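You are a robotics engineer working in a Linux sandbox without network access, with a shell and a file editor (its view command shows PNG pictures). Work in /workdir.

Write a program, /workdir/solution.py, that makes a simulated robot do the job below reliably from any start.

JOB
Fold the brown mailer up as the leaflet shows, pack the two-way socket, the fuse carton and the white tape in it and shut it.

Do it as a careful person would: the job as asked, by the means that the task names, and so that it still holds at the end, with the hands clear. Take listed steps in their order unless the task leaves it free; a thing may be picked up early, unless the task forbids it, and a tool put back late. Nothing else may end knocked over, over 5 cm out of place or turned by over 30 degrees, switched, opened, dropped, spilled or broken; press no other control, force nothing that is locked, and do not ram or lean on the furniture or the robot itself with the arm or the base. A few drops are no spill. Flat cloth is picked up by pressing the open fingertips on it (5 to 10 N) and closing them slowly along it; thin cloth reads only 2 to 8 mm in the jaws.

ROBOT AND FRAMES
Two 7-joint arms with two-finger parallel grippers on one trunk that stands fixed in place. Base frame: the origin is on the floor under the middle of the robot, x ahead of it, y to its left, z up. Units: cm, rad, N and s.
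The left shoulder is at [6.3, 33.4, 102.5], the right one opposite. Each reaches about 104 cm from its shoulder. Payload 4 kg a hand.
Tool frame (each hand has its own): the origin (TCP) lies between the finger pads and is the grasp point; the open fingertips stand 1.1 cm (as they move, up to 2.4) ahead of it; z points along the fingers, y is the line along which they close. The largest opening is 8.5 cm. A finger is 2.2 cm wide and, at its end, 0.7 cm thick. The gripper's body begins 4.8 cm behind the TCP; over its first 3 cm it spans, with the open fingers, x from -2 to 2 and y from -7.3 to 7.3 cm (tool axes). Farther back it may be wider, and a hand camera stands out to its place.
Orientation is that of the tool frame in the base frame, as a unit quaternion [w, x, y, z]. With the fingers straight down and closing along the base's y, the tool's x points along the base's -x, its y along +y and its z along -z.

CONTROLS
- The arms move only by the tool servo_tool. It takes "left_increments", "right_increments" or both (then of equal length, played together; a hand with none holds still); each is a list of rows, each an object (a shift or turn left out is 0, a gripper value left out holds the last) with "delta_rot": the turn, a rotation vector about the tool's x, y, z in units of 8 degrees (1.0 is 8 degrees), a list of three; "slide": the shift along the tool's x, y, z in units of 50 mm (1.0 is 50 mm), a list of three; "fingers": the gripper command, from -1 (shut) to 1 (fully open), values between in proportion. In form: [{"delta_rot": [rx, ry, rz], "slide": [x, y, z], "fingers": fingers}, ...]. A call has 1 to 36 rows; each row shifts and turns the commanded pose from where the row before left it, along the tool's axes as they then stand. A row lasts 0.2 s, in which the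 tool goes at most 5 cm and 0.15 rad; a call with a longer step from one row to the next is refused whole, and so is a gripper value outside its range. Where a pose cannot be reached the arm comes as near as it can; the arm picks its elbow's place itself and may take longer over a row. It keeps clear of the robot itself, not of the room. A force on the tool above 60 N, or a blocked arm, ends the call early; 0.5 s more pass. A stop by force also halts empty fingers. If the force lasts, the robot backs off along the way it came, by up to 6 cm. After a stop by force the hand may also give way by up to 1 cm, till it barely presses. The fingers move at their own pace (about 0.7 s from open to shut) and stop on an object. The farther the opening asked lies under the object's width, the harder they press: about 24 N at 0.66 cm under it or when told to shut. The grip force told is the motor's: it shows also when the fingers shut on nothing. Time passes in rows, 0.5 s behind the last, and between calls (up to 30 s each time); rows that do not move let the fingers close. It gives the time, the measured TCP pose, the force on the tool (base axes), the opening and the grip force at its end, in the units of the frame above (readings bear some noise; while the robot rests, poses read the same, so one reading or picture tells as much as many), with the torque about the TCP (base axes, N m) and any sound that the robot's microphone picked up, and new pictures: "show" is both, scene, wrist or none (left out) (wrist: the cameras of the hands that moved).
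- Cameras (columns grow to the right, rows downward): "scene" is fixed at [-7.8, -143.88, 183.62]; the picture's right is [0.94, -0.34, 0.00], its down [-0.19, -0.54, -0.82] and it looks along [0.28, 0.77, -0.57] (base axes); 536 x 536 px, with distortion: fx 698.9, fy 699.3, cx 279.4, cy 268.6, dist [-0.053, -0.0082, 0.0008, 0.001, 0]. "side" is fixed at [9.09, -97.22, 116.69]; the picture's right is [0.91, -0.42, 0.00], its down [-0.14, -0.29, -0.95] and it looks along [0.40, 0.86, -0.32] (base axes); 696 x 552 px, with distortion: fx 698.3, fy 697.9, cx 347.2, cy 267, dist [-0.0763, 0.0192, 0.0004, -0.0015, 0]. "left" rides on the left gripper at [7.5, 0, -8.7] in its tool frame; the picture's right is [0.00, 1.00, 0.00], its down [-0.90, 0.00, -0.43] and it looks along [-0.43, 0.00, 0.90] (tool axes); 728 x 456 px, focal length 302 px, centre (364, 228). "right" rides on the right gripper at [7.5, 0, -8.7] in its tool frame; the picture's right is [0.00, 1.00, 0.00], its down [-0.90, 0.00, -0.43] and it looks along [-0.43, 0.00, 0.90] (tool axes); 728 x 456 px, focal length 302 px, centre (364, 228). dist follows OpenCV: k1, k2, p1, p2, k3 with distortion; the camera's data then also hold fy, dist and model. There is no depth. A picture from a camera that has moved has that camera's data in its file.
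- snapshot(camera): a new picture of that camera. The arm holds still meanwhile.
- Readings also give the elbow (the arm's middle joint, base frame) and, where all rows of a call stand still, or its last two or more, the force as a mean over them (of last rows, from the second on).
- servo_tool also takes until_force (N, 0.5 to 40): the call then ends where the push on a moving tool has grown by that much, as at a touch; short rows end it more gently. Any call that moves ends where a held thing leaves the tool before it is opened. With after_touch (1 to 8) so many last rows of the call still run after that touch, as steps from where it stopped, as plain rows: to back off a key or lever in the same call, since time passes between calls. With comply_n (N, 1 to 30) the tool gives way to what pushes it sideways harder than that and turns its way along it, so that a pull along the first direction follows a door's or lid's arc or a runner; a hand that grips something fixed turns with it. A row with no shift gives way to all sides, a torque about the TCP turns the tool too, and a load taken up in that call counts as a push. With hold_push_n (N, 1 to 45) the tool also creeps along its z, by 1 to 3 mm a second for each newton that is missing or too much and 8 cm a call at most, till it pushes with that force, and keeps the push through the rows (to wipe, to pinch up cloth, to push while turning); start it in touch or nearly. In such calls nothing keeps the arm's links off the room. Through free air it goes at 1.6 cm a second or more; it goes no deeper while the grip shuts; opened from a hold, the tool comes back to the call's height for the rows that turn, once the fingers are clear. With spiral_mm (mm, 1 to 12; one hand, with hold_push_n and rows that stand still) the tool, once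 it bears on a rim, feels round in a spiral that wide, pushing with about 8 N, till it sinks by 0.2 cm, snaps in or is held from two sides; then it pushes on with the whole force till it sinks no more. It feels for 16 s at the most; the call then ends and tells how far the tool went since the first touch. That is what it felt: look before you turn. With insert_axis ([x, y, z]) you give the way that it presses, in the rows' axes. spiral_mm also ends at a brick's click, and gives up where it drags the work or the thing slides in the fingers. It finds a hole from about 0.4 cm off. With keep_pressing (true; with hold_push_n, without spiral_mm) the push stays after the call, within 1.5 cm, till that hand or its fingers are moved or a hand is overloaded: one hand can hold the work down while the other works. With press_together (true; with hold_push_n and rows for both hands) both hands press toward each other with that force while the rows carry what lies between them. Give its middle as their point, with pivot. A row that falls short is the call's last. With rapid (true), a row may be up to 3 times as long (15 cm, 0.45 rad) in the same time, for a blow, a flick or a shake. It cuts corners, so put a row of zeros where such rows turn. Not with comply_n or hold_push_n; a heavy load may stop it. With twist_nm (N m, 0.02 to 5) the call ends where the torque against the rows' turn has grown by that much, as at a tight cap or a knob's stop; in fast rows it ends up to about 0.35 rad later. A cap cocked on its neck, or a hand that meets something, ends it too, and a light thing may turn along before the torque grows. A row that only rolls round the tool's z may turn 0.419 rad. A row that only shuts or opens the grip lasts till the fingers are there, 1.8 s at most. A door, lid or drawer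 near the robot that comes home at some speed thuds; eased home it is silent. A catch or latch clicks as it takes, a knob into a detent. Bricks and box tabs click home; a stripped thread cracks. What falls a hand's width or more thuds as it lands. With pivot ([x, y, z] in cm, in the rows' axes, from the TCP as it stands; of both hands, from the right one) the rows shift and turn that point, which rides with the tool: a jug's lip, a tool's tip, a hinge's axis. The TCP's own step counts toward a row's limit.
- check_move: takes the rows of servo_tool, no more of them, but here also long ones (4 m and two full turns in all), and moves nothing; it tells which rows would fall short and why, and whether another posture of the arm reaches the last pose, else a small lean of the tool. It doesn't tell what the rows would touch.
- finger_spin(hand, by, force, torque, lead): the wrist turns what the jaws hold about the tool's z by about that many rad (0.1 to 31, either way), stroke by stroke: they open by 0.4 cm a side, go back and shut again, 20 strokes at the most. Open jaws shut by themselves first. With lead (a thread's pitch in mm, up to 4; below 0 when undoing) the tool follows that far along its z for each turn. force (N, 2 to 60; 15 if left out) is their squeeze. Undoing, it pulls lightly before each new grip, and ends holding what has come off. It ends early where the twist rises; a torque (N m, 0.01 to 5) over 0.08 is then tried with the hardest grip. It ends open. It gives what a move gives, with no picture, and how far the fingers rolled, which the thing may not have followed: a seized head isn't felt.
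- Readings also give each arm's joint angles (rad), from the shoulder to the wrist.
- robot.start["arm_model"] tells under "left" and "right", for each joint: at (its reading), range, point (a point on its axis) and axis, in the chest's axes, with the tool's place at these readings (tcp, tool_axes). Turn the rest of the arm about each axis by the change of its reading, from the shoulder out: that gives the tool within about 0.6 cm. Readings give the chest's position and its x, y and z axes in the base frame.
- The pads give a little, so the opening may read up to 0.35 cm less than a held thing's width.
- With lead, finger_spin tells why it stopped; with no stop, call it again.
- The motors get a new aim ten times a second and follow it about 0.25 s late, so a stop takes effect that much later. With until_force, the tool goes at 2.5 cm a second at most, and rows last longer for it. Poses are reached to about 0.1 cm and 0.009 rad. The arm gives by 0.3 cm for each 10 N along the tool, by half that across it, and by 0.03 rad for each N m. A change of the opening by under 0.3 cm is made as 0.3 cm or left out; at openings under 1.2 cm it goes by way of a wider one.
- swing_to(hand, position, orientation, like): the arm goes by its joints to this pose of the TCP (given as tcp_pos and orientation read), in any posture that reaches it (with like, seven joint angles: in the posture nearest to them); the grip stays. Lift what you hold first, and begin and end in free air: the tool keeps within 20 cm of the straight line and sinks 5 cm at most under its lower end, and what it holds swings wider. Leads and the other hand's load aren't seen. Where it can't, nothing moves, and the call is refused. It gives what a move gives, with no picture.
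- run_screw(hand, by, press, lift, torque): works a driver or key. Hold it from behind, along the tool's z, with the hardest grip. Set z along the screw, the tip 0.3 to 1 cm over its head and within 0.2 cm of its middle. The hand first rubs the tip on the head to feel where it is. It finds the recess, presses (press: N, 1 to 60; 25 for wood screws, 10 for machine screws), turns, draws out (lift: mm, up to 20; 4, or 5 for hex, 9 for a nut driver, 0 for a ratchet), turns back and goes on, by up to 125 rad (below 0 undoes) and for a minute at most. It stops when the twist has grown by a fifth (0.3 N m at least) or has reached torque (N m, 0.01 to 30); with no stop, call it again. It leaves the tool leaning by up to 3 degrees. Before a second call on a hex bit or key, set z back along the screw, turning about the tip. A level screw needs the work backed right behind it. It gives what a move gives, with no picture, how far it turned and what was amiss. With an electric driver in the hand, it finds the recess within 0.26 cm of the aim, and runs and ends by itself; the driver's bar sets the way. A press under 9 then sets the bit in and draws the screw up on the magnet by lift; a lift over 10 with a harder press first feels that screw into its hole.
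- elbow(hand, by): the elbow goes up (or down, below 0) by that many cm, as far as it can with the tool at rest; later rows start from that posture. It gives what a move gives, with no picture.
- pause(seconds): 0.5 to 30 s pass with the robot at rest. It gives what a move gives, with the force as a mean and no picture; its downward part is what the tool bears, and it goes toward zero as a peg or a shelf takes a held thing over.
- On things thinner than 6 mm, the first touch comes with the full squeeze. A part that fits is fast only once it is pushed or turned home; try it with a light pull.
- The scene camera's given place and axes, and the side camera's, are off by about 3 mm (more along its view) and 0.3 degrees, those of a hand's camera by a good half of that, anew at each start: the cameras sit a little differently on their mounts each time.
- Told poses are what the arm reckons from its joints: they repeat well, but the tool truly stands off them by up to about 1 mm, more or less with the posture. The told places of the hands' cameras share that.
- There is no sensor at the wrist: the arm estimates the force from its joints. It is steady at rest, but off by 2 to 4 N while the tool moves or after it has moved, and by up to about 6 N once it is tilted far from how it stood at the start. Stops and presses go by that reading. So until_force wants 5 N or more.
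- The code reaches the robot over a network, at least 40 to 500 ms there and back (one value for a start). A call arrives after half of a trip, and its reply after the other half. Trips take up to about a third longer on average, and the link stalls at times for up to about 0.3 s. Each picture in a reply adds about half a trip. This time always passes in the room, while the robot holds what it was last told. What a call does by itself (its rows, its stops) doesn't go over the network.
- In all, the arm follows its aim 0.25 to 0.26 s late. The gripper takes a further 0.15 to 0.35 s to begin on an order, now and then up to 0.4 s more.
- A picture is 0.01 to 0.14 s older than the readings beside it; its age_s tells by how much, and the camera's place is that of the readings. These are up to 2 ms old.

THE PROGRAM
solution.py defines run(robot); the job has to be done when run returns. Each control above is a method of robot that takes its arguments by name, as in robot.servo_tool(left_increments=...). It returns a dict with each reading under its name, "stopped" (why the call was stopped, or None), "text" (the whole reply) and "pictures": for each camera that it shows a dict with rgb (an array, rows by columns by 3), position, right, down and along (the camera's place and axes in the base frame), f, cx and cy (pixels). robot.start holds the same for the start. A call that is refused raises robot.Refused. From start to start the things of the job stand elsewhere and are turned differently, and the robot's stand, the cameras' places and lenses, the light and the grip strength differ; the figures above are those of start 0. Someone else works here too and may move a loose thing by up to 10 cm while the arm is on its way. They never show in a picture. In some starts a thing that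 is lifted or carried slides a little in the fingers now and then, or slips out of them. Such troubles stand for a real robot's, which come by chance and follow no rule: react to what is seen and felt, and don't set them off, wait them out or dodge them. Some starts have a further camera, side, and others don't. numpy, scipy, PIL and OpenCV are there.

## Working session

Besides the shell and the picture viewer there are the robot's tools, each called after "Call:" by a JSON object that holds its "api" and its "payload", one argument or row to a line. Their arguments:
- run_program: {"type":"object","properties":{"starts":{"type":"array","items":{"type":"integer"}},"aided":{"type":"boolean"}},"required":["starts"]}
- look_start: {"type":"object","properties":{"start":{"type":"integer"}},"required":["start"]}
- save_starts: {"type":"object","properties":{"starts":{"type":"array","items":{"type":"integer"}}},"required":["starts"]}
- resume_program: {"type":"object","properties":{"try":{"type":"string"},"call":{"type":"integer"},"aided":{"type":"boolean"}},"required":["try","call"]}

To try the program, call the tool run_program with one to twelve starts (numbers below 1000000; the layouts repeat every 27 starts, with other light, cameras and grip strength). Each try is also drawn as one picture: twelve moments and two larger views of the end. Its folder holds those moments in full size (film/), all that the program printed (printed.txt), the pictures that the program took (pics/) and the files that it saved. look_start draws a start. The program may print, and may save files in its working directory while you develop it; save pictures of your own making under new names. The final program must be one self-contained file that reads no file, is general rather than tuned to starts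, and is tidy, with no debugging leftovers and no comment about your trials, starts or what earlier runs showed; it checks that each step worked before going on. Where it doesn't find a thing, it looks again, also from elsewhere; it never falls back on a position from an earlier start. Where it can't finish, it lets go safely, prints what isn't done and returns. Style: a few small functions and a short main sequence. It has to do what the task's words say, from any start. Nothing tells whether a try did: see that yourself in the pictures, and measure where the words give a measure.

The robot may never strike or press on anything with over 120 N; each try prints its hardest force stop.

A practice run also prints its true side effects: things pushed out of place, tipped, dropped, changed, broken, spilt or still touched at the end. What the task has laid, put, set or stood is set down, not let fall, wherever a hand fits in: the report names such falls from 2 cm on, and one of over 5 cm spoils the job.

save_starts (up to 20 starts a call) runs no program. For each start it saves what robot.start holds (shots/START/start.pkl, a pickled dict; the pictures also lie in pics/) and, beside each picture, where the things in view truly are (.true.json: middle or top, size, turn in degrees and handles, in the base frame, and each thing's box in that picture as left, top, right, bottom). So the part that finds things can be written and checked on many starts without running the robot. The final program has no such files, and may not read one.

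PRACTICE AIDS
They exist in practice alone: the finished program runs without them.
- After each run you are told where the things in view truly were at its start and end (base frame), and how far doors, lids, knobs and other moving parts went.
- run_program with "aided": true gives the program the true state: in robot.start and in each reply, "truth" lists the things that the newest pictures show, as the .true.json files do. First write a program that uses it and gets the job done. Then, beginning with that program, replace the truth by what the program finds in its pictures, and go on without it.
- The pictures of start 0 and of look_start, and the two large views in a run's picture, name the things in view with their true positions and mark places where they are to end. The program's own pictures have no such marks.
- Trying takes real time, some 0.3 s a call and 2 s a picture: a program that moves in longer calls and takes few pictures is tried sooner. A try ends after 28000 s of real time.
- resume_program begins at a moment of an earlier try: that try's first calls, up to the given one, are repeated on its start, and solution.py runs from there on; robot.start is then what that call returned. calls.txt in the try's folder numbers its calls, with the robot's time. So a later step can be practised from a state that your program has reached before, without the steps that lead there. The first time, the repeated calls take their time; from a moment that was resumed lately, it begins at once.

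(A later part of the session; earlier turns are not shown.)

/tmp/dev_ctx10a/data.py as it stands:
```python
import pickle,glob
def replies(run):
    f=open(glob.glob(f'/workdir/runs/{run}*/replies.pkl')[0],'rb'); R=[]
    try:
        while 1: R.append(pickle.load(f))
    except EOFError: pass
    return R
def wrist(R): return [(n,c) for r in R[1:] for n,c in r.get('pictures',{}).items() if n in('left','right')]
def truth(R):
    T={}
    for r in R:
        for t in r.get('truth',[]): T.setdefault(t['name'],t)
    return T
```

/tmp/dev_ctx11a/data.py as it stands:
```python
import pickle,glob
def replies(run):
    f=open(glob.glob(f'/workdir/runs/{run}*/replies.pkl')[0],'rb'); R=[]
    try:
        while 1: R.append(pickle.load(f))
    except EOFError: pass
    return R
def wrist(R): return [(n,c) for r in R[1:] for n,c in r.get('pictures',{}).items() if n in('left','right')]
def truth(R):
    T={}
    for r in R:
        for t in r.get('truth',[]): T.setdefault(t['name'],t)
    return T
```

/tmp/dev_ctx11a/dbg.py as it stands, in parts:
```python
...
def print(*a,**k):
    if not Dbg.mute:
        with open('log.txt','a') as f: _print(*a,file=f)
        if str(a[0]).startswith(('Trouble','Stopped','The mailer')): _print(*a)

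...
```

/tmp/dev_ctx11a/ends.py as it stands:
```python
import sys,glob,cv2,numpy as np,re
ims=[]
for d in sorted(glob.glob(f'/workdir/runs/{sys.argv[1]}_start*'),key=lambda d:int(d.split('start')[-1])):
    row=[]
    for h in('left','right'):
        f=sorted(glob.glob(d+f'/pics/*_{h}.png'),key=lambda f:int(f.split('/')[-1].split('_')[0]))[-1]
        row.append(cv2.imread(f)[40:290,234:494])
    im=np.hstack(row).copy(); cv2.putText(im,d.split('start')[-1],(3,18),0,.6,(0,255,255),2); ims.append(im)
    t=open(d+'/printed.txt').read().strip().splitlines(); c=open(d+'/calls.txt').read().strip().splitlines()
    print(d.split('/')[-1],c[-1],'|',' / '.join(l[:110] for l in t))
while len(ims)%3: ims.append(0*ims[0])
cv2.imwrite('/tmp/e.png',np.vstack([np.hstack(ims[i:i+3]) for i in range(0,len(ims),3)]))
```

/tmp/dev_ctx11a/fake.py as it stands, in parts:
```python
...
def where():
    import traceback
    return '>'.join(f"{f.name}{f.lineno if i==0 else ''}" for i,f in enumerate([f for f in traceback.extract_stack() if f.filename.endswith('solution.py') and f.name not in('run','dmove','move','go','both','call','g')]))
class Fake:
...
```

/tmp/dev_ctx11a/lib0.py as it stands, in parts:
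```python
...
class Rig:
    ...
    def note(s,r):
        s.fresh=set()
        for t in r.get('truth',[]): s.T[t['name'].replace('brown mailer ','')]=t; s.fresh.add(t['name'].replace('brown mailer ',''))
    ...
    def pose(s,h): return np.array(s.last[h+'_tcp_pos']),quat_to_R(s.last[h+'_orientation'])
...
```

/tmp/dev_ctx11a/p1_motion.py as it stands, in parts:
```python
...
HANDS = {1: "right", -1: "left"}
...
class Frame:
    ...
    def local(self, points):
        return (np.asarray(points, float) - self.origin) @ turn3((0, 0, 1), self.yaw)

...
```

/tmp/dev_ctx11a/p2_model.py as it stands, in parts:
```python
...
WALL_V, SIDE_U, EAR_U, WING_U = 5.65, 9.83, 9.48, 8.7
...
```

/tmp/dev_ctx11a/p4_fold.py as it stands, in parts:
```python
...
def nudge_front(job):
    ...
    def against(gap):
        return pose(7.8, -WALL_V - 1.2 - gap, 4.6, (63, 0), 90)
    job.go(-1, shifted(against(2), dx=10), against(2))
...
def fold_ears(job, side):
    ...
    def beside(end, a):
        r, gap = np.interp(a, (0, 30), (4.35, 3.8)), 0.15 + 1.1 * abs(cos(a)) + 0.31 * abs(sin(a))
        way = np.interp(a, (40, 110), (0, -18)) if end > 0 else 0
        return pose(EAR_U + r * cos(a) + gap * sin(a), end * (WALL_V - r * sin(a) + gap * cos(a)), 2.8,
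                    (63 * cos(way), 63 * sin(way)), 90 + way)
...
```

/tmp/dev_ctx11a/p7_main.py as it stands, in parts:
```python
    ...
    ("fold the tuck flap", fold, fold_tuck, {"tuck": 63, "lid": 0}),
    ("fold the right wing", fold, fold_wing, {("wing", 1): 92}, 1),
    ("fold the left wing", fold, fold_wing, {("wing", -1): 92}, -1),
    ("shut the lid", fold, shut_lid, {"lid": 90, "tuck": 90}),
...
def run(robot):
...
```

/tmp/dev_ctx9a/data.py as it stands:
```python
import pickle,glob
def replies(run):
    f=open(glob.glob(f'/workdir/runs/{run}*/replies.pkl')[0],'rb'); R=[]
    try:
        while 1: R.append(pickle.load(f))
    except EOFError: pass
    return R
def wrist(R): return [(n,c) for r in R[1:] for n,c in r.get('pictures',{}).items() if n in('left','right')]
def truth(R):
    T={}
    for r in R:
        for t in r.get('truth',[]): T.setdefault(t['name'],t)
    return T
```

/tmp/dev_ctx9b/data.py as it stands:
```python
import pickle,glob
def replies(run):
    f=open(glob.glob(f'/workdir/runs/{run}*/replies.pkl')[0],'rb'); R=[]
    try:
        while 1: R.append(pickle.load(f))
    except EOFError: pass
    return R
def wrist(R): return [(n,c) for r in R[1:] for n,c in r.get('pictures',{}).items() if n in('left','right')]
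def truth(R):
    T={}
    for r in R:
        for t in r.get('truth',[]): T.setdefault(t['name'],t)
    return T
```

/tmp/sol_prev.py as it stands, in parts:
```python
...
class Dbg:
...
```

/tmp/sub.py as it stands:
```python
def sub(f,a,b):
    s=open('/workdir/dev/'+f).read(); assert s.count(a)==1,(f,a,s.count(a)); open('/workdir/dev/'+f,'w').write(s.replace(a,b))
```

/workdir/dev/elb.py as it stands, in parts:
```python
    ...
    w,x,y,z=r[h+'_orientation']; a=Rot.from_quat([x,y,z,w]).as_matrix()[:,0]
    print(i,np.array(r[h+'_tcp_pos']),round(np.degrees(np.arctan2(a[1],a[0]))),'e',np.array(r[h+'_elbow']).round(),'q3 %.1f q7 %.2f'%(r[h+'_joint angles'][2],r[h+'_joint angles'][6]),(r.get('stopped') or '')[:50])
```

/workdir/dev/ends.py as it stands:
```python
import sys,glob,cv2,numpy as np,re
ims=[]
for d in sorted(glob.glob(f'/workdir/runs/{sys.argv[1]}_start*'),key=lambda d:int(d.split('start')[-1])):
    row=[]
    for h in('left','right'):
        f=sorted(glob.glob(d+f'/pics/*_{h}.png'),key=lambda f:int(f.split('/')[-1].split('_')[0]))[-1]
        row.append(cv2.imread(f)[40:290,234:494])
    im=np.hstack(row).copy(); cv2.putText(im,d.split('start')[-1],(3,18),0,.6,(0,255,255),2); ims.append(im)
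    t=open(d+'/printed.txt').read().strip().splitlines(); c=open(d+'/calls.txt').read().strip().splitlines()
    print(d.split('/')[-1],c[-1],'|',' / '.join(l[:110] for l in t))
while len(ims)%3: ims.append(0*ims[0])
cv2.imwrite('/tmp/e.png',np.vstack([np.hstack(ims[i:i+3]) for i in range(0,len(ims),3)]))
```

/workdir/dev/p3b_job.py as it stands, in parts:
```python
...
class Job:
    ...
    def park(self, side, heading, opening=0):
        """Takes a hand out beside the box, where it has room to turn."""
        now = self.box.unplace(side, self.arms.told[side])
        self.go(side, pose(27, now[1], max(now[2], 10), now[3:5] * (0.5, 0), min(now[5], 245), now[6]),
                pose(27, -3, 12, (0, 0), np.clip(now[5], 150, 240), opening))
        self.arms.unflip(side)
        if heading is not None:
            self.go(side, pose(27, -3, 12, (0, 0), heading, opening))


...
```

```bash
cd /workdir; cat dev/lookreg.py; grep -h "LOOK" runs/079_*/log.txt | grep -E "[lr]w:[0-9]{2}" | grep -v back | cut -c1-130; cat dev/p3_see.py | sed -n 60,169p
```

```text
"""regression of the fold check: real looks must pass, the look of the step before must not"""
import sys; sys.path.insert(0,'/workdir')
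import pickle,numpy as np,cv2,glob,re,os,time
cv2.setNumThreads(1)
import solution as S
from solution import *
FOLDS=[s for s in STEPS if s[1] is fold]
def short(n): return n if isinstance(n,str) else 'rl'[n[1]<0]+''.join(w[0] for w in n[0].split())
def collect():
    if os.path.exists('/tmp/looks11c.pkl'): return pickle.load(open('/tmp/looks11c.pkl','rb'))
    out=[]
    for run in sorted(glob.glob('/workdir/runs/079_*')):
        f=open(run+'/replies.pkl','rb'); L=[]
        while True:
            try: L.append(pickle.load(f))
            except EOFError: break
        row=[]
        for m in re.finditer(r'#(\d+) LOOK (\w+) (.*?) \d\.\d\d fit .*? box +e\((.*?)\)',open(run+'/log.txt').read()):
            n=int(m[1]); M=None; A={}
            if not all(L[i].get('pictures') for i in (n-4,n-3)): continue
            for r in L[:n+1]:
                for t in r.get('truth',[]):
                    if t['name']=='brown mailer': M=(*t['centre'][:2],72,t['yaw'])
                    if 'now' in t: A[t['name'][13:]]=t['now']
            row.append(({w.split(':')[0] for w in m[3].split()},[c for i in (n-7,n-6,n-4,n-3) for c in (L[i].get('pictures') or {}).values()],M,A))
        out.append((run.split('/')[-1],row))
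    pickle.dump(out,open('/tmp/looks11c.pkl','wb')); return out
class J:
    walled=Job.walled; angle=Job.angle
def check(P,M,angles,wanted,rng):
    j=J(); j.box=Frame(M[0]+rng.normal(0,.15),M[1]+rng.normal(0,.15),72,M[3]+rng.normal(0,.4)); j.angles=angles; V=[View(p,0) for p in P]; j.look=lambda:V
    S.survey=lambda *a:V
    try: fr,seen=find_mailer(j,wanted)
    except Failed: return None,None,{}
    return bent(seen,wanted),np.hypot(*(fr.origin[:2]-M[:2])),seen
def one(item):
    run,row=item; rng=np.random.default_rng(1); res=[]; angles={}; i=0; prev=None
    for name,_,_,wanted,*_ in FOLDS:
        keys={short(k) for k in {'lid':0,**wanted}}
        while i<len(row) and not (row[i][0]==keys and (name!='shut the lid' or row[i][3]['lid']>80)): prev=row[i]; i+=1
        if i==len(row): break
        ok,e,seen=check(row[i][1],row[i][2],angles,wanted,rng)
        res.append((run,name,'true',ok,e,{short(k):round(seen[k]) for k in {'lid':0,**wanted} if k in seen}))
        if prev is not None and any(a>45 for a in wanted.values()) and name!='square the walls up':
            ok,e,seen=check(prev[1],prev[2],angles,wanted,rng)
            res.append((run,name,'undone',ok,e,{short(k):round(seen[k]) for k in {'lid':0,**wanted} if k in seen}))
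        angles={**angles,**wanted}; prev=row[i]; i+=1
    return res
if __name__=='__main__':
    from multiprocessing import Pool
    t=time.time()
    R=sum(Pool(2).map(one,collect(),1),[])
    for r in R:
        if r[3]!=(r[2]=='true'): print('WRONG',r)
    for name,*_ in FOLDS:
        for kind in('true','undone'):
            X=[r for r in R if r[1]==name and r[2]==kind and r[3] is not None]
            if X: print(f'{name:22s}{kind:7s}n={len(X)} e<={max(r[4] for r in X):.2f}',*[f"{k}:{min(r[5][k] for r in X)}..{max(r[5][k] for r in X)}" for k in X[0][5]])
    print(time.time()-t)
#552 LOOK ok lid:2 rw:92 0.80 fit  e(0.15,0.02,0.2) box  e(-0.10,0.02,0.0) M(0.0,0.1) y0 lbe=90 lfe=90 liw=90 lwing=-4 low=90 lwt=
#576 LOOK ok lid:1 lw:97 0.82 fit  e(0.10,0.12,-0.4) box  e(0.00,0.22,0.0) M(0.2,-0.0) y0 lfe=90 liw=90 lwing=92 low=90 lwt=89 rbe
#527 LOOK ok lid:2 rw:93 0.83 fit  e(0.20,0.02,0.0) box  e(0.00,-0.18,0.0) M(-0.2,0.0) y0 lbe=90 lfe=90 liw=91 lwing=-3 low=90 lwt
#551 LOOK ok lid:1 lw:91 0.84 fit  e(0.00,-0.08,0.2) box  e(0.00,-0.08,0.0) M(-0.1,0.0) y0 lfe=90 liw=91 lwing=92 low=90 lwt=88 rb
#484 LOOK ok lid:2 rw:91 0.76 fit  e(-0.10,-0.12,0.8) box  e(-0.10,0.03,0.0) M(0.0,0.1) y0 lfe=90 liw=88 lwing=-4 low=90 lwt=91 rb
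#508 LOOK ok lid:2 lw:76 0.78 fit  e(0.00,-0.32,0.8) box  e(0.00,0.03,0.0) M(0.0,-0.0) y0 lfe=90 liw=88 lwing=91 low=90 lwt=91 rbe
#463 LOOK ok lid:1 rw:92 0.80 fit  e(-0.20,-0.20,0.8) box  e(-0.10,-0.00,0.0) M(-0.0,0.1) y0 lbe=90 lfe=90 liw=88 lwing=-4 low=90 
#487 LOOK ok lid:1 lw:92 0.82 fit  e(-0.20,-0.00,0.2) box  e(0.00,0.10,0.0) M(0.1,-0.0) y0 lfe=90 liw=89 lwing=92 low=90 lwt=91 rb
#466 LOOK ok lid:1 rw:90 0.83 fit  e(0.00,-0.12,-0.2) box  e(0.00,0.18,0.0) M(0.2,-0.0) y0 lfe=90 liw=88 lwing=-3 low=90 lwt=91 rb
#490 LOOK ok lid:3 lw:101 0.85 fit  e(0.00,-0.12,0.0) box  e(-0.10,0.38,0.0) M(0.4,0.1) y0 lfe=90 liw=89 lwing=93 low=90 lwt=91 rb
        green, red, pale, blue = (f - np.median(f[table]) for f in (green, r - g, b + r - g, b - r))
        self.table = np.float32(lit & (green > -0.04) & (np.abs(red) < 0.09))
        self.card = np.clip(np.minimum((red - 0.12) / 0.07, (0.38 - red) / 0.03), -1, 1) * self.clear
        self.look = np.dstack([np.clip(pale, -1.2, 1.2), np.clip(2 * blue - 0.5, 0, 1)]) * self.clear[..., None]

    def pixels(self, points):
        offset = points - self.camera["position"]
        depth = np.maximum(offset @ self.camera["along"], 0.5)
        return np.stack([self.camera[centre] + self.camera["f"] * (offset @ self.camera[axis]) / depth
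                         for centre, axis in (("cx", "right"), ("cy", "down"))], -1)

    def on(self, feature, grid, height, outside=0):
        return cv2.remap(feature, self.pixels(grid.points(height)).astype(np.float32), None, cv2.INTER_LINEAR,
                         borderValue=outside)


def item_template(name, yaw, cell):
    """How an item's top looks in View.look, and the part of that which lies well inside its outline."""
    length, width, _ = SIZES[name]
    count = int((length / 2 + 1.3) / cell)
    x, y = np.mgrid[-count:count + 1, -count:count + 1] * cell
    u, v = x * cos(yaw) + y * sin(yaw), y * cos(yaw) - x * sin(yaw)
    radius, blue = np.hypot(u, v), 0 * u
    outside = radius - width / 2 if name == TAPE else np.maximum(np.abs(u) - length / 2, np.abs(v) - width / 2)
    if name == SOCKET:
        pale = np.where(np.hypot(np.abs(u) - 1.38, np.abs(v) - 0.9) < 0.3, -0.8, 0.45)
    elif name == CARTON:
        letters = (np.abs(u) < 2.6) & (np.abs(v - 0.75) < 0.6)
        pale, blue = np.where(v < -0.5, 0.65, 0.2 + 0.25 * letters), (v > -0.5) * (0.9 - 0.55 * letters)
    else:
        pale = np.where(radius < 1.35, -0.8, 0.55)
    pale, blue = np.where(outside < 0, pale, -0.25 * np.exp(-2 * np.abs(outside))), blue * (outside < 0)
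    return cv2.GaussianBlur(np.dstack([pale, blue]).astype(np.float32), (0, 0), 0.13 / cell), outside < -0.4


def match_item(view, name, grid, yaws, floor, allowed=True):
    """The best (score, x, y, yaw) of an item in a part of a picture. Its outline and its markings count alike."""
    seen = cv2.GaussianBlur(view.on(view.look, grid, floor + SIZES[name][2]), (0, 0), 0.13 / grid.cell)
    seen += np.random.default_rng(0).normal(0, 0.03, seen.shape).astype(np.float32)
    matches = []
    for yaw in yaws[:1] if name == TAPE else yaws:
        template, inside = item_template(name, yaw, grid.cell)
        half = len(template) // 2
        scores = np.where(allowed, np.pad(cv2.matchTemplate(seen, template, cv2.TM_CCOEFF_NORMED), half), 0)
        i, j = np.unravel_index(scores.argmax(), scores.shape)
        patch = np.pad(seen, ((half, half), (half, half), (0, 0)))[i:i + len(template), j:j + len(template)]
        markings = cv2.matchTemplate(patch[inside][None], template[inside][None], cv2.TM_CCOEFF_NORMED).item()
        matches.append(((scores[i, j] + markings) / 2, grid.x[i, j], grid.y[i, j], yaw))
    return max(matches)


def find_item(views, name, grid=WORKPLACE, floor=0.0, allowed=True, least=None):
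    """The item's frame in the picture that shows it best, or None."""
    matches = []
    for view in views:
        _, *place, yaw = match_item(view, name, grid, np.arange(0, 360, 12), floor, allowed)
        matches.append(match_item(view, name, around(place, 6, 0.1), yaw + np.arange(-10, 11, 2), floor))
    score, x, y, yaw = max(matches)
    return Frame(x, y, TABLE + floor, yaw) if score > (least or SURE_SCORE[name]) else None


def outlines(frame, angles):
    """The faces of all panels, in the base frame."""
    return [frame.points(folded(name, angles, z=z)) for name in PANELS for z in (0, CARD)]


def cover(views, frame, angles):
    """How well the mailer's shape covers the brown in the pictures: (brown less other pixels, all pixels)."""
    shape = outlines(frame, angles)
    masks = [filled(view.card.shape, [view.pixels(o) for o in shape]) for view in views]
    return (sum(view.card[mask].sum() for view, mask in zip(views, masks)),
            sum(view.clear[mask].sum() for view, mask in zip(views, masks)))


def fit_mailer(views, frame, angles, free=()):
    """The frame and the angles of the free creases at which the mailer's shape fits the pictures best."""
    def changed(by):
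        return (Frame(*(frame.origin + (*by[:2], 0)), frame.yaw + 4 * by[2]),
                {**angles, **{name: angles.get(name, 0) + 12 * turn for name, turn in zip(free, by[3:])}})

    def score(by):
        return cover(views, *changed(by))[0] - 15 * np.abs(by[3:]).sum()
    units = np.eye(3 + len(free))
    by, best = 0 * units[0], -np.inf
    for step, ways in [(0.8, units[:3]), (0.4, units[:3]), (0.2, units), (0.1, units),
                       *[(step, units[3:]) for step in (9, 6.4, 3.2, 1.6)], *[(0.8 / 2 ** i, units) for i in range(5)]]:
        while True:
            near = [by, *(by + step * ways), *(by - step * ways)]
            top, trial = max(zip(map(score, near), near), key=lambda pair: pair[0])
            if top <= best:
                break
            by, best = trial, top
    return changed(by)


def find_blank(views):
    """The frame of the flat blank, or None."""
    grid, best = WORKPLACE, (-np.inf,)
    brown = sum(view.on(view.card, grid, CARD) for view in views)
    brown /= np.maximum(sum(view.on(view.clear, grid, CARD) for view in views), 1)
    patch = around((0, 0), 32, grid.cell)
    for yaw in range(-180, 180, 4):
        inside = patch.cover(outlines(Frame(0, 0, 0, yaw), {}))
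        kernel = 2 * np.float32(inside) - (patch.distance(inside) < 2)
        score = cv2.filter2D(brown, -1, kernel, borderType=cv2.BORDER_CONSTANT)
        cell = np.unravel_index(score.argmax(), score.shape)
        best = max(best, (score[cell], grid.x[cell], grid.y[cell], yaw))
    frame, _ = fit_mailer(views, Frame(*best[1:3], TABLE, best[3]), {})
    score, area = cover(views, frame, {})
    return frame if score > 0.7 * area else None
```

```bash
cd /workdir; cat /tmp/sub.py; cp -r dev /tmp/dev_ctx12a; cat > /tmp/j4.py <<'E'
import sys,os; sys.argv=['x','1']; os.environ['FROM']='99999'
src=open('/workdir/dev/fake.py').read().split("if __name__")[0]
exec(src)
M={}
_f=Fake.follow
def follow(s,k):
    e=_f(s,k); w=where(); w='>'.join(w.split('>')[1:3])+S.HANDS[k][0]+str(s.n)
    if s.q[k][3]>M.get(w,(0,))[0]: M[w]=(round(s.q[k][3],2),round(e,3),S.Dbg.box.local(s.T[k][0]).round(1) if S.Dbg.box else 0)
    return e
Fake.follow=follow
f=Fake(1); S.Dbg.mute=True; S.Dbg.dry=True; S.note(f.start)
import io,contextlib
with contextlib.redirect_stdout(io.StringIO()): S.run(f)
for k,v in M.items():
    if v[0]>float(os.environ.get('T4',2.42)): print(k,*v)
E
tail -5 dev/fake.py; dev/all; X=36.4 python3 /tmp/j4.py
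```

```text
def sub(f,a,b):
    s=open('/workdir/dev/'+f).read(); assert s.count(a)==1,(f,a,s.count(a)); open('/workdir/dev/'+f,'w').write(s.replace(a,b))
if __name__=='__main__':
    f=Fake(int(sys.argv[1])); S.Dbg.mute=True; S.Dbg.dry=True; S.note(f.start); 
    try: S._run(f)
    except SystemExit: pass
    print('time',f.t,'calls',f.n); pickle.dump(LOW,open('/tmp/low.pkl','wb'))
fold_frontr18 2.48 0.0 [  7.5 -12.5   3.1]
fold_frontr19 2.48 0.0 [  7.5 -11.8   3.1]
fold_earsr83 2.44 0.001 [10.7  1.2  3.9]
fold_earsr85 2.44 0.0 [10.3  1.3  3.9]
fold_earsr87 2.51 0.0 [ 17.  -11.1   6.7]
fold_earsr88 2.51 0.0 [ 16.5 -11.1   6.2]
fold_earsl109 2.44 0.001 [-10.7   1.2   3.9]
fold_earsl111 2.44 0.0 [-10.7   1.2   3.9]
fold_earsl113 2.51 0.0 [-17.  -11.1   6.7]
fold_earsl114 2.51 0.0 [-16.5 -11.1   6.2]
square_up>nudge_frontl134 2.5 0.0 [-9.9 -8.8  5.7]
square_up>nudge_frontl135 2.5 0.0 [-9.9 -8.8  5.7]
square_up>nudge_frontl136 2.48 0.0 [-13.4  -8.8   5.7]
```

```bash
cd /workdir; X=36.4 dev/dry | grep -E "fold_ears|nudge|fold_front" | cut -c1-200 > /tmp/dry_old.txt; cat > /tmp/e1.py <<'E'
import sys; sys.path.insert(0,'/tmp')
from sub import sub
sub('p4_fold.py',"(0, -18)) if end > 0 else 0","(0, -18)) if end > 0 else np.interp(a, (0, 60), (14, 0))")
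sub('p4_fold.py',"return pose(7.8, -WALL_V - 1.2 - gap, 4.6, (63, 0), 90)","return pose(7.8, -WALL_V - 1.35 - gap, 4.6, (70, 7), 96)")
sub('p3b_job.py',"pose(27, now[1], max(now[2], 10)","pose(27, max(now[1], -3), max(now[2], 10)")
sub('p7_main.py','("wing", 1): 92','("wing", 1): 88')
sub('p7_main.py','("wing", -1): 92','("wing", -1): 88')
E
python3 /tmp/e1.py; dev/all; X=36.4 python3 /tmp/j4.py; X=36.4 dev/dry | grep -E "fold_ears|nudge|fold_front" | cut -c1-200 > /tmp/dry_new.txt; diff /tmp/dry_old.txt /tmp/dry_new.txt
```

```text
fold_frontr18 2.48 0.0 [  7.5 -12.5   3.1]
fold_frontr19 2.48 0.0 [  7.5 -11.8   3.1]
fold_earsr83 2.44 0.001 [10.7  1.2  3.9]
fold_earsr85 2.44 0.0 [10.3  1.3  3.9]
fold_earsl109 2.44 0.001 [-10.7   1.2   3.9]
fold_earsl111 2.44 0.0 [-10.7   1.2   3.9]
5,6d4
< #88:fold638>fold_ears {'r': 'j4=2.51'}
< #89:fold638>fold_ears {'r': 'j4=2.42'}
9,13d6
< #114:fold638>fold_ears {'l': 'j4=2.51'}
< #115:fold638>fold_ears {'l': 'j4=2.42'}
< #135:fold638>square_up>nudge_front {'l': 'j4=2.50'}
< #136:fold638>square_up>nudge_front {'l': 'j4=2.50'}
< #137:fold638>square_up>nudge_front {'l': 'j4=2.44'}
```

```bash
cd /workdir; dev/final; python3 dev/rooms.py | awk '!s[$1]++'; dev/all; X=34.5 python3 /tmp/j4.py
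```

```text
0 108 edge 21.2 room@min 4.8 room@44 0.0 | x 36.7 room 2.8 sweep 2.8 start 10.6
1 109 edge 31.6 room@min 4.6 room@44 5.7 | x 45.1 room 4.6 sweep 1.8 start 1.8
2 110 edge 26.4 room@min 4.0 room@44 0.0 | x 41.4 room 2.8 sweep 2.0 start 4.4
3 111 edge 22.0 room@min 4.8 room@44 0.0 | x 37.5 room 2.8 sweep 2.8 start 6.8
4 112 edge 36.4 room@min 4.8 room@44 10.8 | x 43.8 room 11.2 sweep 1.8 start 1.8
5 113 edge 36.4 room@min 5.8 room@44 11.8 | x 43.8 room 12.2 sweep 1.8 start 1.8
6 114 edge 21.2 room@min 11.2 room@44 2.0 | x 43.2 room 2.8 sweep 2.8 start 7.6
7 115 edge 31.2 room@min 8.4 room@44 9.2 | x 44.7 room 8.4 sweep 4.8 start 7.6
8 116 edge 36.4 room@min 6.0 room@44 12.0 | x 43.8 room 12.4 sweep 1.8 start 1.8
9 117 edge 31.2 room@min 2.6 room@44 3.4 | x 44.7 room 2.6 sweep 2.6 start 3.8
10 118 edge 21.6 room@min 9.2 room@44 0.4 | x 41.6 room 2.8 sweep 2.8 start 5.6
11 119 edge 31.6 room@min 8.2 room@44 9.4 | x 45.1 room 8.2 sweep 8.2 start 10.9
12 120 edge 21.6 room@min 14.0 room@44 5.2 | x 44.1 room 5.2 sweep 2.0 start 2.0
13 121 edge 36.8 room@min 7.7 room@44 14.1 | x 44.2 room 14.0 sweep 5.6 start 5.6
14 122 edge 36.4 room@min 12.4 room@44 18.4 | x 43.8 room 18.8 sweep 16.0 start 16.0
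15 123 edge 26.8 room@min 6.0 room@44 2.4 | x 43.8 room 2.8 sweep 2.4 start 4.0
16 124 edge 36.8 room@min 6.4 room@44 12.8 | x 44.2 room 12.8 sweep 1.8 start 1.8
17 125 edge 36.4 room@min 2.8 room@44 8.8 | x 43.8 room 9.2 sweep 6.4 start 6.6
18 126 edge 21.6 room@min 6.8 room@44 0.0 | x 39.1 room 2.8 sweep 2.8 start 3.4
19 100 edge 31.6 room@min 12.8 room@44 14.0 | x 45.1 room 12.8 sweep 9.6 start 10.0
20 101 edge 36.4 room@min 7.2 room@44 13.2 | x 43.8 room 13.6 sweep 8.4 start 8.4
21 102 edge 31.6 room@min 9.6 room@44 10.8 | x 45.1 room 9.6 sweep 9.5 start 11.6
22 103 edge 31.6 room@min 9.3 room@44 10.5 | x 45.1 room 9.3 sweep 9.3 start 12.0
23 104 edge 22.0 room@min 8.3 room@44 0.8 | x 41.5 room 2.9 sweep 2.9 start 4.2
24 105 edge 31.6 room@min 8.0 room@44 9.2 | x 45.1 room 8.0 sweep 4.0 start 4.0
25 106 edge 26.8 room@min 3.2 room@44 0.0 | x 40.8 room 2.8 sweep 2.4 start 8.0
26 107 edge 26.8 room@min 11.9 room@44 8.3 | x 43.8 room 8.6 sweep 8.6 start 12.1
fold_frontr18 2.49 0.0 [  7.5 -12.5   3.1]
fold_frontr19 2.49 0.0 [  7.5 -11.8   3.1]
fold_earsr83 2.49 0.001 [10.7  1.2  3.9]
fold_earsr85 2.49 0.0 [9.9 1.4 3.9]
fold_earsl109 2.49 0.001 [-10.7   1.2   3.9]
fold_earsl111 2.49 0.0 [-10.3   1.3   3.9]
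square_up>nudge_frontl134 2.45 0.0 [-23.8  -5.9  10.3]
fold_side>roll_sider169 2.44 0.0 [ 9.5 -1.3  5.2]
fold_sidel171 2.46 0.0 [ 0.   2.3 12.3]
fold_sidel172 2.43 0.0 [ 2.6  2.3 11.3]
fold_sider173 2.44 0.001 [ 9.5 -1.3  5.2]
fold_sider177 2.44 0.0 [ 9.5 -1.3  4.6]
fold_sider181 2.44 0.0 [ 9.5 -1.3  4.6]
fold_sidel184 2.46 0.0 [ 0.   2.3 12.3]
fold_sider186 2.44 0.001 [ 9.5 -1.3  5.2]
fold_side>roll_sidel217 2.44 0.0 [-9.5 -1.3  5.2]
fold_sider219 2.46 0.0 [-0.   2.3 12.3]
fold_sider220 2.43 0.0 [-2.6  2.3 11.3]
fold_sidel221 2.44 0.0 [-9.5 -1.3  4.6]
fold_sidel225 2.44 0.0 [-9.5 -1.3  4.6]
fold_sidel229 2.44 0.0 [-9.5 -1.3  4.6]
fold_sider232 2.46 0.0 [-0.   2.3 12.3]
fold_sidel234 2.44 0.001 [-9.5 -1.3  5.2]
place_boxl250 2.45 0.0 [-9.5 -1.3  5.2]
place_boxl251 2.45 0.002 [-9.5 -1.3  5.2]
place_boxl252 2.44 0.0 [-9.5 -0.7  5.2]
```

```bash
cd /workdir; dev/all; grep -n "RESUME" solution.py | head -3
```

```text
1425:        if RESUME:
1426:            f=open(f'/workdir/runs/{RESUME[0]}/replies.pkl','rb')
1427:            s.old=[pickle.load(f) for _ in range(RESUME[1]+1)]
```

Call:
{"api": "run_program", "payload": {
  "starts": [1080,135,1083,1088],
  "aided": true
}}

```text
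start 1080: the program ran to its end; ended at 1369 s after 524 calls; force stops 0; side effects: none; picture: runs/080_start1080/film.png
truly, at the start (base frame, cm): brown mailer middle [31.0, -16.2, 72.1], turned -93.0 degrees; two-way socket middle [53.8, -25.4, 73.3], turned -116.0 degrees; brown mailer inside top [31.4, -16.2, 72.3], turned -93.0 degrees; fuse carton middle [64.7, -31.7, 72.9], turned 77.0 degrees; white tape middle [44.8, 14.1, 72.9], turned -154.0 degrees; brown mailer left inner wall middle [32.2, 3.7, 72.2], turned to -0.0 degrees (shut 90.0, open 0.0); brown mailer left wall top middle [32.0, 0.3, 72.2], turned to -0.0 degrees (shut 90.0, open 0.0); brown mailer left back ear middle [40.4, -4.7, 72.2], turned to 0.0 degrees (shut 90.0, open 0.0); brown mailer left outer wall middle [31.8, -3.2, 72.2], turned to -0.0 degrees (shut 90.0, open 0.0); brown mailer left lid wing middle [49.1, -6.2, 72.1], turned to 0.0 degrees (shut 90.0, open 0.0); brown mailer left front ear middle [23.1, -3.7, 72.2], turned to -0.0 degrees (shut 90.0, open 0.0); brown mailer back wall middle [39.8, -16.7, 72.1], turned to -0.0 degrees (shut 90.0, open 0.0); brown mailer right lid wing middle [47.9, -28.2, 72.1], turned to 0.0 degrees (shut 90.0, open 0.0); brown mailer lid middle [48.5, -17.2, 72.1], turned to -0.0 degrees (shut 90.0, open 0.0); brown mailer front wall middle [22.3, -15.7, 72.1], turned to 0.0 degrees (shut 90.0, open 0.0); brown mailer right back ear middle [39.0, -28.7, 72.1], turned to 0.0 degrees (shut 90.0, open 0.0)
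truly, at the end (base frame, cm): brown mailer middle [53.1, -0.6, 72.1], turned -90.0 degrees; two-way socket middle [53.3, -6.4, 73.3], turned -1.0 degrees; brown mailer inside top [53.5, -0.6, 72.3], turned -90.0 degrees; fuse carton middle [53.6, 4.9, 73.2], turned 1.0 degrees; white tape middle [53.5, -0.6, 73.2], turned 34.0 degrees; red plug shell middle [54.9, 52.9, 74.2], turned -90.0 degrees; green plug shell middle [54.9, 60.1, 74.2], turned -50.0 degrees; yellow plug shell middle [62.1, 52.9, 74.2], turned -70.0 degrees; blue plug shell middle [62.1, 60.1, 74.2], turned -30.0 degrees
truly, parts that move: brown mailer left inner wall turns from 90 (shut) to 0 (open) degrees: -0 at the start, -0 to 139 on the way, 88.5 at the end; brown mailer left wall top turns from 90 (shut) to 0 (open) degrees: -0 at the start, -0 to 94.1 on the way, 90.9 at the end; brown mailer left back ear turns from 90 (shut) to 0 (open) degrees: 0 at the start, -45.9 to 145.6 on the way, 89.5 at the end; brown mailer left outer wall turns from 90 (shut) to 0 (open) degrees: -0 at the start, -0 to 90.5 on the way, 89.6 at the end; brown mailer left lid wing turns from 90 (shut) to 0 (open) degrees: 0 at the start, -20.6 to 156.9 on the way, 93.6 at the end; brown mailer left front ear turns from 90 (shut) to 0 (open) degrees: -0 at the start, -40.4 to 149.6 on the way, 89.5 at the end; brown mailer back wall turns from 90 (shut) to 0 (open) degrees: -0 at the start, -0 to 152.5 on the way, 91.1 at the end; brown mailer right lid wing turns from 90 (shut) to 0 (open) degrees: 0 at the start, 0 to 158.7 on the way, 92.7 at the end
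The mailer is folded, packed and shut.

start 135: the program ran to its end; ended at 1390 s after 524 calls; force stops 0; side effects: none; picture: runs/080_start135/film.png
truly, at the start (base frame, cm): brown mailer middle [31.0, -16.2, 72.1], turned -93.0 degrees; two-way socket middle [53.8, -25.4, 73.3], turned -116.0 degrees; brown mailer inside top [31.4, -16.2, 72.3], turned -93.0 degrees; fuse carton middle [64.7, -31.6, 72.9], turned 77.0 degrees; white tape middle [44.8, 14.1, 72.9], turned -154.0 degrees; brown mailer left back ear middle [40.4, -4.7, 72.2], turned to 0.0 degrees (shut 90.0, open 0.0); brown mailer left lid wing middle [49.1, -6.2, 72.1], turned to 0.0 degrees (shut 90.0, open 0.0); brown mailer left inner wall middle [32.2, 3.7, 72.2], turned to -0.0 degrees (shut 90.0, open 0.0); brown mailer right lid wing middle [47.9, -28.2, 72.1], turned to 0.0 degrees (shut 90.0, open 0.0); brown mailer left wall top middle [32.0, 0.3, 72.2], turned to -0.0 degrees (shut 90.0, open 0.0); brown mailer right back ear middle [39.0, -28.6, 72.1], turned to 0.0 degrees (shut 90.0, open 0.0); brown mailer right inner wall middle [29.9, -36.1, 72.2], turned to -0.0 degrees (shut 90.0, open 0.0); brown mailer left outer wall middle [31.8, -3.2, 72.2], turned to -0.0 degrees (shut 90.0, open 0.0); brown mailer right wall top middle [30.1, -32.6, 72.2], turned to -0.0 degrees (shut 90.0, open 0.0); brown mailer right outer wall middle [30.3, -29.2, 72.2], turned to 0.0 degrees (shut 90.0, open 0.0); brown mailer back wall middle [39.8, -16.7, 72.1], turned to -0.0 degrees (shut 90.0, open 0.0)
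truly, at the end (base frame, cm): brown mailer middle [53.1, -0.5, 72.1], turned -90.0 degrees; two-way socket middle [54.1, -6.4, 73.3], turned 1.0 degrees; brown mailer inside top [53.5, -0.5, 72.3], turned -90.0 degrees; fuse carton middle [54.1, 5.2, 73.2], turned 0.0 degrees; white tape middle [54.2, -0.5, 73.2], turned 32.0 degrees; red plug shell middle [54.8, 52.9, 74.2], turned -90.0 degrees; green plug shell middle [54.8, 60.2, 74.2], turned -50.0 degrees; yellow plug shell middle [62.1, 52.9, 74.2], turned -70.0 degrees; blue plug shell middle [62.1, 60.2, 74.2], turned -30.0 degrees
truly, parts that move: brown mailer left back ear turns from 90 (shut) to 0 (open) degrees: 0 at the start, -45 to 144.4 on the way, 89.5 at the end; brown mailer left lid wing turns from 90 (shut) to 0 (open) degrees: 0 at the start, -20.5 to 155.9 on the way, 93 at the end; brown mailer left inner wall turns from 90 (shut) to 0 (open) degrees: -0 at the start, -0 to 139.4 on the way, 88.4 at the end; brown mailer right lid wing turns from 90 (shut) to 0 (open) degrees: 0 at the start, 0 to 158.9 on the way, 93.4 at the end; brown mailer left wall top turns from 90 (shut) to 0 (open) degrees: -0 at the start, -0.5 to 94 on the way, 90.9 at the end; brown mailer right back ear turns from 90 (shut) to 0 (open) degrees: 0 at the start, -45 to 145.2 on the way, 89.5 at the end; brown mailer right inner wall turns from 90 (shut) to 0 (open) degrees: -0 at the start, -0 to 140.2 on the way, 87.2 at the end; brown mailer left outer wall turns from 90 (shut) to 0 (open) degrees: -0 at the start, -0 to 90.5 on the way, 89.6 at the end
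The mailer is folded, packed and shut.

start 1083: the program ran to its end; ended at 1613 s after 547 calls; force stops 0; side effects: none; picture: runs/080_start1083/film.png
truly, at the start (base frame, cm): brown mailer middle [35.0, 2.4, 72.1], turned -129.0 degrees; two-way socket middle [58.2, -20.3, 73.0], turned 62.0 degrees; brown mailer inside top [35.3, 2.2, 72.3], turned -129.0 degrees; fuse carton middle [49.1, -17.7, 73.2], turned 134.0 degrees; white tape middle [54.9, 27.8, 72.9], turned -141.0 degrees; brown mailer left inner wall middle [47.5, 17.9, 72.2], turned to -0.0 degrees (shut 90.0, open 0.0); brown mailer left wall top middle [45.4, 15.3, 72.2], turned to -0.0 degrees (shut 90.0, open 0.0); brown mailer left outer wall middle [43.2, 12.5, 72.2], turned to -0.0 degrees (shut 90.0, open 0.0); brown mailer right lid wing middle [41.6, -17.1, 72.1], turned to 0.0 degrees (shut 90.0, open 0.0); brown mailer left back ear middle [49.3, 6.3, 72.2], turned to 0.0 degrees (shut 90.0, open 0.0); brown mailer tuck flap middle [55.0, -13.8, 72.1], turned to 0.0 degrees (shut 90.0, open 0.0); brown mailer left front ear middle [35.8, 17.2, 72.2], turned to -0.0 degrees (shut 90.0, open 0.0); brown mailer left lid wing middle [55.5, 0.0, 72.1], turned to 0.0 degrees (shut 90.0, open 0.0); brown mailer lid middle [48.5, -8.5, 72.1], turned to -0.0 degrees (shut 90.0, open 0.0); brown mailer right back ear middle [34.2, -12.3, 72.1], turned to 0.0 degrees (shut 90.0, open 0.0); brown mailer back wall middle [41.8, -3.1, 72.1], turned to -0.0 degrees (shut 90.0, open 0.0)
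truly, at the end (base frame, cm): brown mailer middle [53.0, 0.0, 72.1], turned -90.0 degrees; two-way socket middle [53.5, -5.9, 73.3], turned -1.0 degrees; brown mailer inside top [53.4, 0.0, 72.3], turned -90.0 degrees; fuse carton middle [53.8, 5.7, 73.2], turned -179.0 degrees; white tape middle [53.7, -0.1, 73.2], turned 35.0 degrees; red plug shell middle [54.9, 67.9, 74.2], turned -90.0 degrees
truly, parts that move: brown mailer left inner wall turns from 90 (shut) to 0 (open) degrees: -0 at the start, -0 to 139.8 on the way, 88.4 at the end; brown mailer left wall top turns from 90 (shut) to 0 (open) degrees: -0 at the start, -0 to 94 on the way, 91 at the end; brown mailer left outer wall turns from 90 (shut) to 0 (open) degrees: -0 at the start, -0 to 90.6 on the way, 89.6 at the end; brown mailer right lid wing turns from 90 (shut) to 0 (open) degrees: 0 at the start, 0 to 158.6 on the way, 93.9 at the end; brown mailer left back ear turns from 90 (shut) to 0 (open) degrees: 0 at the start, -45.6 to 143.5 on the way, 89.5 at the end; brown mailer tuck flap turns from 90 (shut) to 0 (open) degrees: 0 at the start, 0 to 119.5 on the way, 89.4 at the end; brown mailer left front ear turns from 90 (shut) to 0 (open) degrees: -0 at the start, -45.6 to 149 on the way, 89.5 at the end; brown mailer left lid wing turns from 90 (shut) to 0 (open) degrees: 0 at the start, -20.7 to 158 on the way, 92.8 at the end
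The mailer is folded, packed and shut.

start 1088: the program ran to its end; ended at 1504 s after 532 calls; force stops 0; side effects: none; picture: runs/080_start1088/film.png
truly, at the start (base frame, cm): brown mailer middle [58.8, -12.2, 72.2], turned -42.0 degrees; two-way socket middle [47.7, -30.9, 73.0], turned -112.0 degrees; brown mailer inside top [59.1, -11.9, 72.3], turned -42.0 degrees; fuse carton middle [57.4, -33.6, 72.9], turned -178.0 degrees; white tape middle [61.6, 27.4, 72.9], turned -18.0 degrees; brown mailer left back ear middle [55.8, 2.3, 72.2], turned to -0.0 degrees (shut 90.0, open 0.0); brown mailer left lid wing middle [62.5, 8.2, 72.2], turned to -0.0 degrees (shut 90.0, open 0.0); brown mailer left inner wall middle [44.1, 1.3, 72.2], turned to -0.0 degrees (shut 90.0, open 0.0); brown mailer left wall top middle [46.6, -1.0, 72.2], turned to -0.0 degrees (shut 90.0, open 0.0); brown mailer left outer wall middle [49.2, -3.4, 72.2], turned to 0.0 degrees (shut 90.0, open 0.0); brown mailer lid middle [70.6, 0.7, 72.2], turned to -0.0 degrees (shut 90.0, open 0.0); brown mailer back wall middle [64.8, -5.7, 72.2], turned to 0.0 degrees (shut 90.0, open 0.0); brown mailer front wall middle [52.9, -18.6, 72.2], turned to -0.0 degrees (shut 90.0, open 0.0); brown mailer tuck flap middle [76.2, 6.8, 72.1], turned to 0.0 degrees (shut 90.0, open 0.0); brown mailer left front ear middle [44.1, -10.5, 72.2], turned to -0.0 degrees (shut 90.0, open 0.0); brown mailer right front ear middle [61.8, -26.7, 72.2], turned to -0.0 degrees (shut 90.0, open 0.0)
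truly, at the end (base frame, cm): brown mailer middle [52.9, -0.4, 72.1], turned -89.0 degrees; two-way socket middle [53.4, -6.4, 73.3], turned 0.0 degrees; brown mailer inside top [53.3, -0.4, 72.3], turned -89.0 degrees; fuse carton middle [53.2, 5.1, 73.2], turned 2.0 degrees; white tape middle [53.4, -0.5, 73.2], turned 169.0 degrees
truly, parts that move: brown mailer left back ear turns from 90 (shut) to 0 (open) degrees: -0 at the start, -41.8 to 144.3 on the way, 89.5 at the end; brown mailer left lid wing turns from 90 (shut) to 0 (open) degrees: -0 at the start, -20.3 to 155.8 on the way, 91.9 at the end; brown mailer left inner wall turns from 90 (shut) to 0 (open) degrees: -0 at the start, -0 to 134.7 on the way, 88.6 at the end; brown mailer left wall top turns from 90 (shut) to 0 (open) degrees: -0 at the start, -0 to 93.9 on the way, 90.8 at the end; brown mailer left outer wall turns from 90 (shut) to 0 (open) degrees: 0 at the start, 0 to 90.5 on the way, 89.6 at the end; brown mailer lid turns from 90 (shut) to 0 (open) degrees: -0 at the start, -28.2 to 89.2 on the way, 89 at the end; brown mailer back wall turns from 90 (shut) to 0 (open) degrees: 0 at the start, 0 to 151.5 on the way, 91.1 at the end; brown mailer front wall turns from 90 (shut) to 0 (open) degrees: -0 at the start, -0 to 149.8 on the way, 89.3 at the end
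The mailer is folded, packed and shut.
```

```bash
cd /workdir; dev/lg 080; grep -h LOOK runs/080_*/log.txt | grep -E "[lr]fe:8|lid:-1[0-9] front:(8|9)" | sed -E 's/ fit .* M\(/ M(/' | cut -c1-220; python3 dev/ends.py 080; python3 - <<'E'
import sys; sys.path.insert(0,'/workdir/dev')
from data import *
for n in (1080,135,1083,1088):
    R=replies(f'080_start{n}')
    print(n,[ (h,max((r[h+'_joint angles'][3],i) for i,r in enumerate(R) if h+'_joint angles' in r), min((r[h+'_elbow'][2],i) for i,r in enumerate(R) if h+'_elbow' in r)) for h in ('left','right')])
E
```

```text
== 080_start1080
#19 pick right socket True w=3.69
#41 pick left tape True w=4.71
#64 slide_blank (30.9,-16.1,-93)(36.6,-0.0,-90)(36.6,-0.0,-90)
pinch 1.12
pinch 1.16
#331 pick right socket True w=3.69
in hand socket 0.20 [ 0.23  0.03 -0.59]
#343 look_for socket [5.5 0.1] 178 e(0.10,0.01,-1.0)
#362 pick right carton True w=4.01
in hand carton 0.20 [-0.08  0.04 -0.3 ]
#375 look_for carton [-5.1  0.5] 2 e(0.10,-0.09,2.0)
#394 pick left tape True w=4.60
in hand tape -0.10 [ 0.21 -0.06 -0.14]
#404 look_for tape [0.15 0.25] -10 e(-0.05,-0.14,0.0)
The mailer is folded, packed and shut.
== 080_start1083
#19 pick right socket True w=3.67
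#41 pick left carton True w=3.99
#63 pick left tape True w=4.64
#86 slide_blank (35.1,2.7,-129)(37.0,-0.0,-90)(37.0,-0.0,-90)
pinch 1.01
pinch 1.11
#354 pick right socket True w=3.67
in hand socket -0.50 [ 0.08 -0.   -0.43]
#367 look_for socket [5.4  0.15] 178 e(-0.05,0.07,-1.0)
#386 pick left carton True w=3.99
in hand carton 0.40 [-0.14 -0.   -0.38]
#399 look_for carton [-5.35  0.4 ] 182 e(-0.10,-0.08,0.0)
#418 pick left tape True w=4.51
in hand tape 0.10 [-0.2   0.04 -0.07]
#428 look_for tape [0.1  0.35] -10 e(-0.15,-0.03,0.0)
The mailer is folded, packed and shut.
== 080_start1088
  !! ["stopped in row 6 (right hand): the force on the tool changed by as much as was asked; 
#27 pick right socket True w=6.21
#49 pick left tape True w=4.67
#73 slide_blank (59.0,-12.1,-43)(43.8,-0.0,-90)(43.8,-0.0,-90)
pinch 1.59
pinch 1.71
#340 pick right socket True w=3.68
in hand socket 0.10 [-0.09 -0.02 -0.37]
#352 look_for socket [5.6  0.35] 178 e(-0.15,-0.19,-1.0)
#371 pick right carton True w=4.00
in hand carton 0.30 [-0.05 -0.06 -0.28]
#383 look_for carton [-5.1   0.25] 2 e(-0.05,-0.19,1.0)
#402 pick left tape True w=4.67
in hand tape 0.00 [-0.08  0.03 -0.13]
#412 look_for tape [0.15 0.35] -10 e(-0.15,-0.14,0.0)
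The mailer is folded, packed and shut.
== 080_start135
#19 pick right socket True w=3.66
#41 pick left tape True w=4.74
#64 slide_blank (31.1,-15.8,-94)(37.0,-0.0,-90)(37.0,-0.0,-90)
pinch 1.26
pinch 1.07
#332 pick right socket True w=3.66
in hand socket 0.20 [-0.15  0.03 -0.41]
  !! ["stopped in row 6 (right hand): the force on the tool changed by as much as was asked; 
#344 look_for socket [5.6  0.25] 178 e(-0.35,-0.13,-1.0)
#363 pick right carton True w=4.00
in hand carton 0.20 [-0.36  0.01 -0.45]
#376 look_for carton [-5.   0.4] -2 e(-0.30,-0.33,-2.0)
#395 pick left tape True w=4.59
in hand tape -0.10 [-0.27  0.08  0.02]
#405 look_for tape [-0.1   0.35] -10 e(-0.35,0.17,0.0)
The mailer is folded, packed and shut.
#171 LOOK ok lid:-9 front:81 rfe:88 rbe:88 0.97 M(-0.0,0.0) y-1 lfe=-20 lwing=14 rbe=86 rfe=88
#197 LOOK ok lid:-10 front:83 lfe:88 lbe:88 0.96 M(-0.1,0.0) y-1 lbe=86 lfe=89 lwing=14 rfe=88
#222 LOOK ok lid:-16 front:90 lw:-2 0.96 M(-0.1,-0.0) y-1 lbe=86 lfe=89 lwing=-3 rfe=88
#193 LOOK ok lid:-9 front:81 rfe:88 rbe:88 0.97 M(0.0,0.2) y-0 lfe=-24 lwing=13 rbe=84 rfe=90
#219 LOOK ok lid:-10 front:82 lfe:88 lbe:88 0.97 M(0.1,-0.0) y-1 lfe=88 lwing=13 rbe=84 rfe=90
#244 LOOK ok lid:-16 front:91 lw:-3 0.98 M(0.1,-0.0) y-1 lfe=88 lwing=-4 rbe=84 rfe=90
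#180 LOOK ok lid:-11 front:81 rfe:88 rbe:88 0.97 M(-0.1,-0.0) y-1 lfe=-20 lwing=15 rbe=86 rfe=86
#206 LOOK ok lid:-12 front:81 lfe:88 lbe:88 0.97 M(-0.0,-0.0) y-1 lfe=89 lwing=15 rbe=86 rfe=86
#231 LOOK ok lid:-14 front:84 lw:-2 0.95 M(-0.1,-0.2) y-1 lfe=89 lwing=-3 rbe=86 rfe=86
#171 LOOK ok lid:-11 front:82 rfe:88 rbe:88 0.94 M(-0.0,0.2) y-0 lfe=-24 lwing=14 rbe=86 rfe=89
#197 LOOK ok lid:-11 front:84 lfe:88 lbe:88 0.94 M(0.0,0.0) y-0 lfe=88 lwing=14 rbe=86 rfe=89
#222 LOOK ok lid:-14 front:91 lw:-2 0.96 M(0.0,-0.1) y-0 lfe=88 lwing=-3 rbe=86 rfe=89
080_start135 524 1390.0 s swing_to | The mailer is folded, packed and shut.
080_start1080 524 1368.8 s swing_to | The mailer is folded, packed and shut.
080_start1083 547 1612.3 s swing_to | The mailer is folded, packed and shut.
080_start1088 532 1503.7 s swing_to | The mailer is folded, packed and shut.
1080 [('left', (2.447, 181), (93.4, 180)), ('right', (2.477, 89), (95.19, 154))]
135 [('left', (2.414, 181), (91.72, 180)), ('right', (2.464, 89), (94.3, 154))]
1083 [('left', (2.41, 203), (95.28, 203)), ('right', (2.457, 111), (92.4, 176))]
1088 [('left', (2.251, 190), (97.0, 189)), ('right', (2.391, 98), (99.39, 457))]
```

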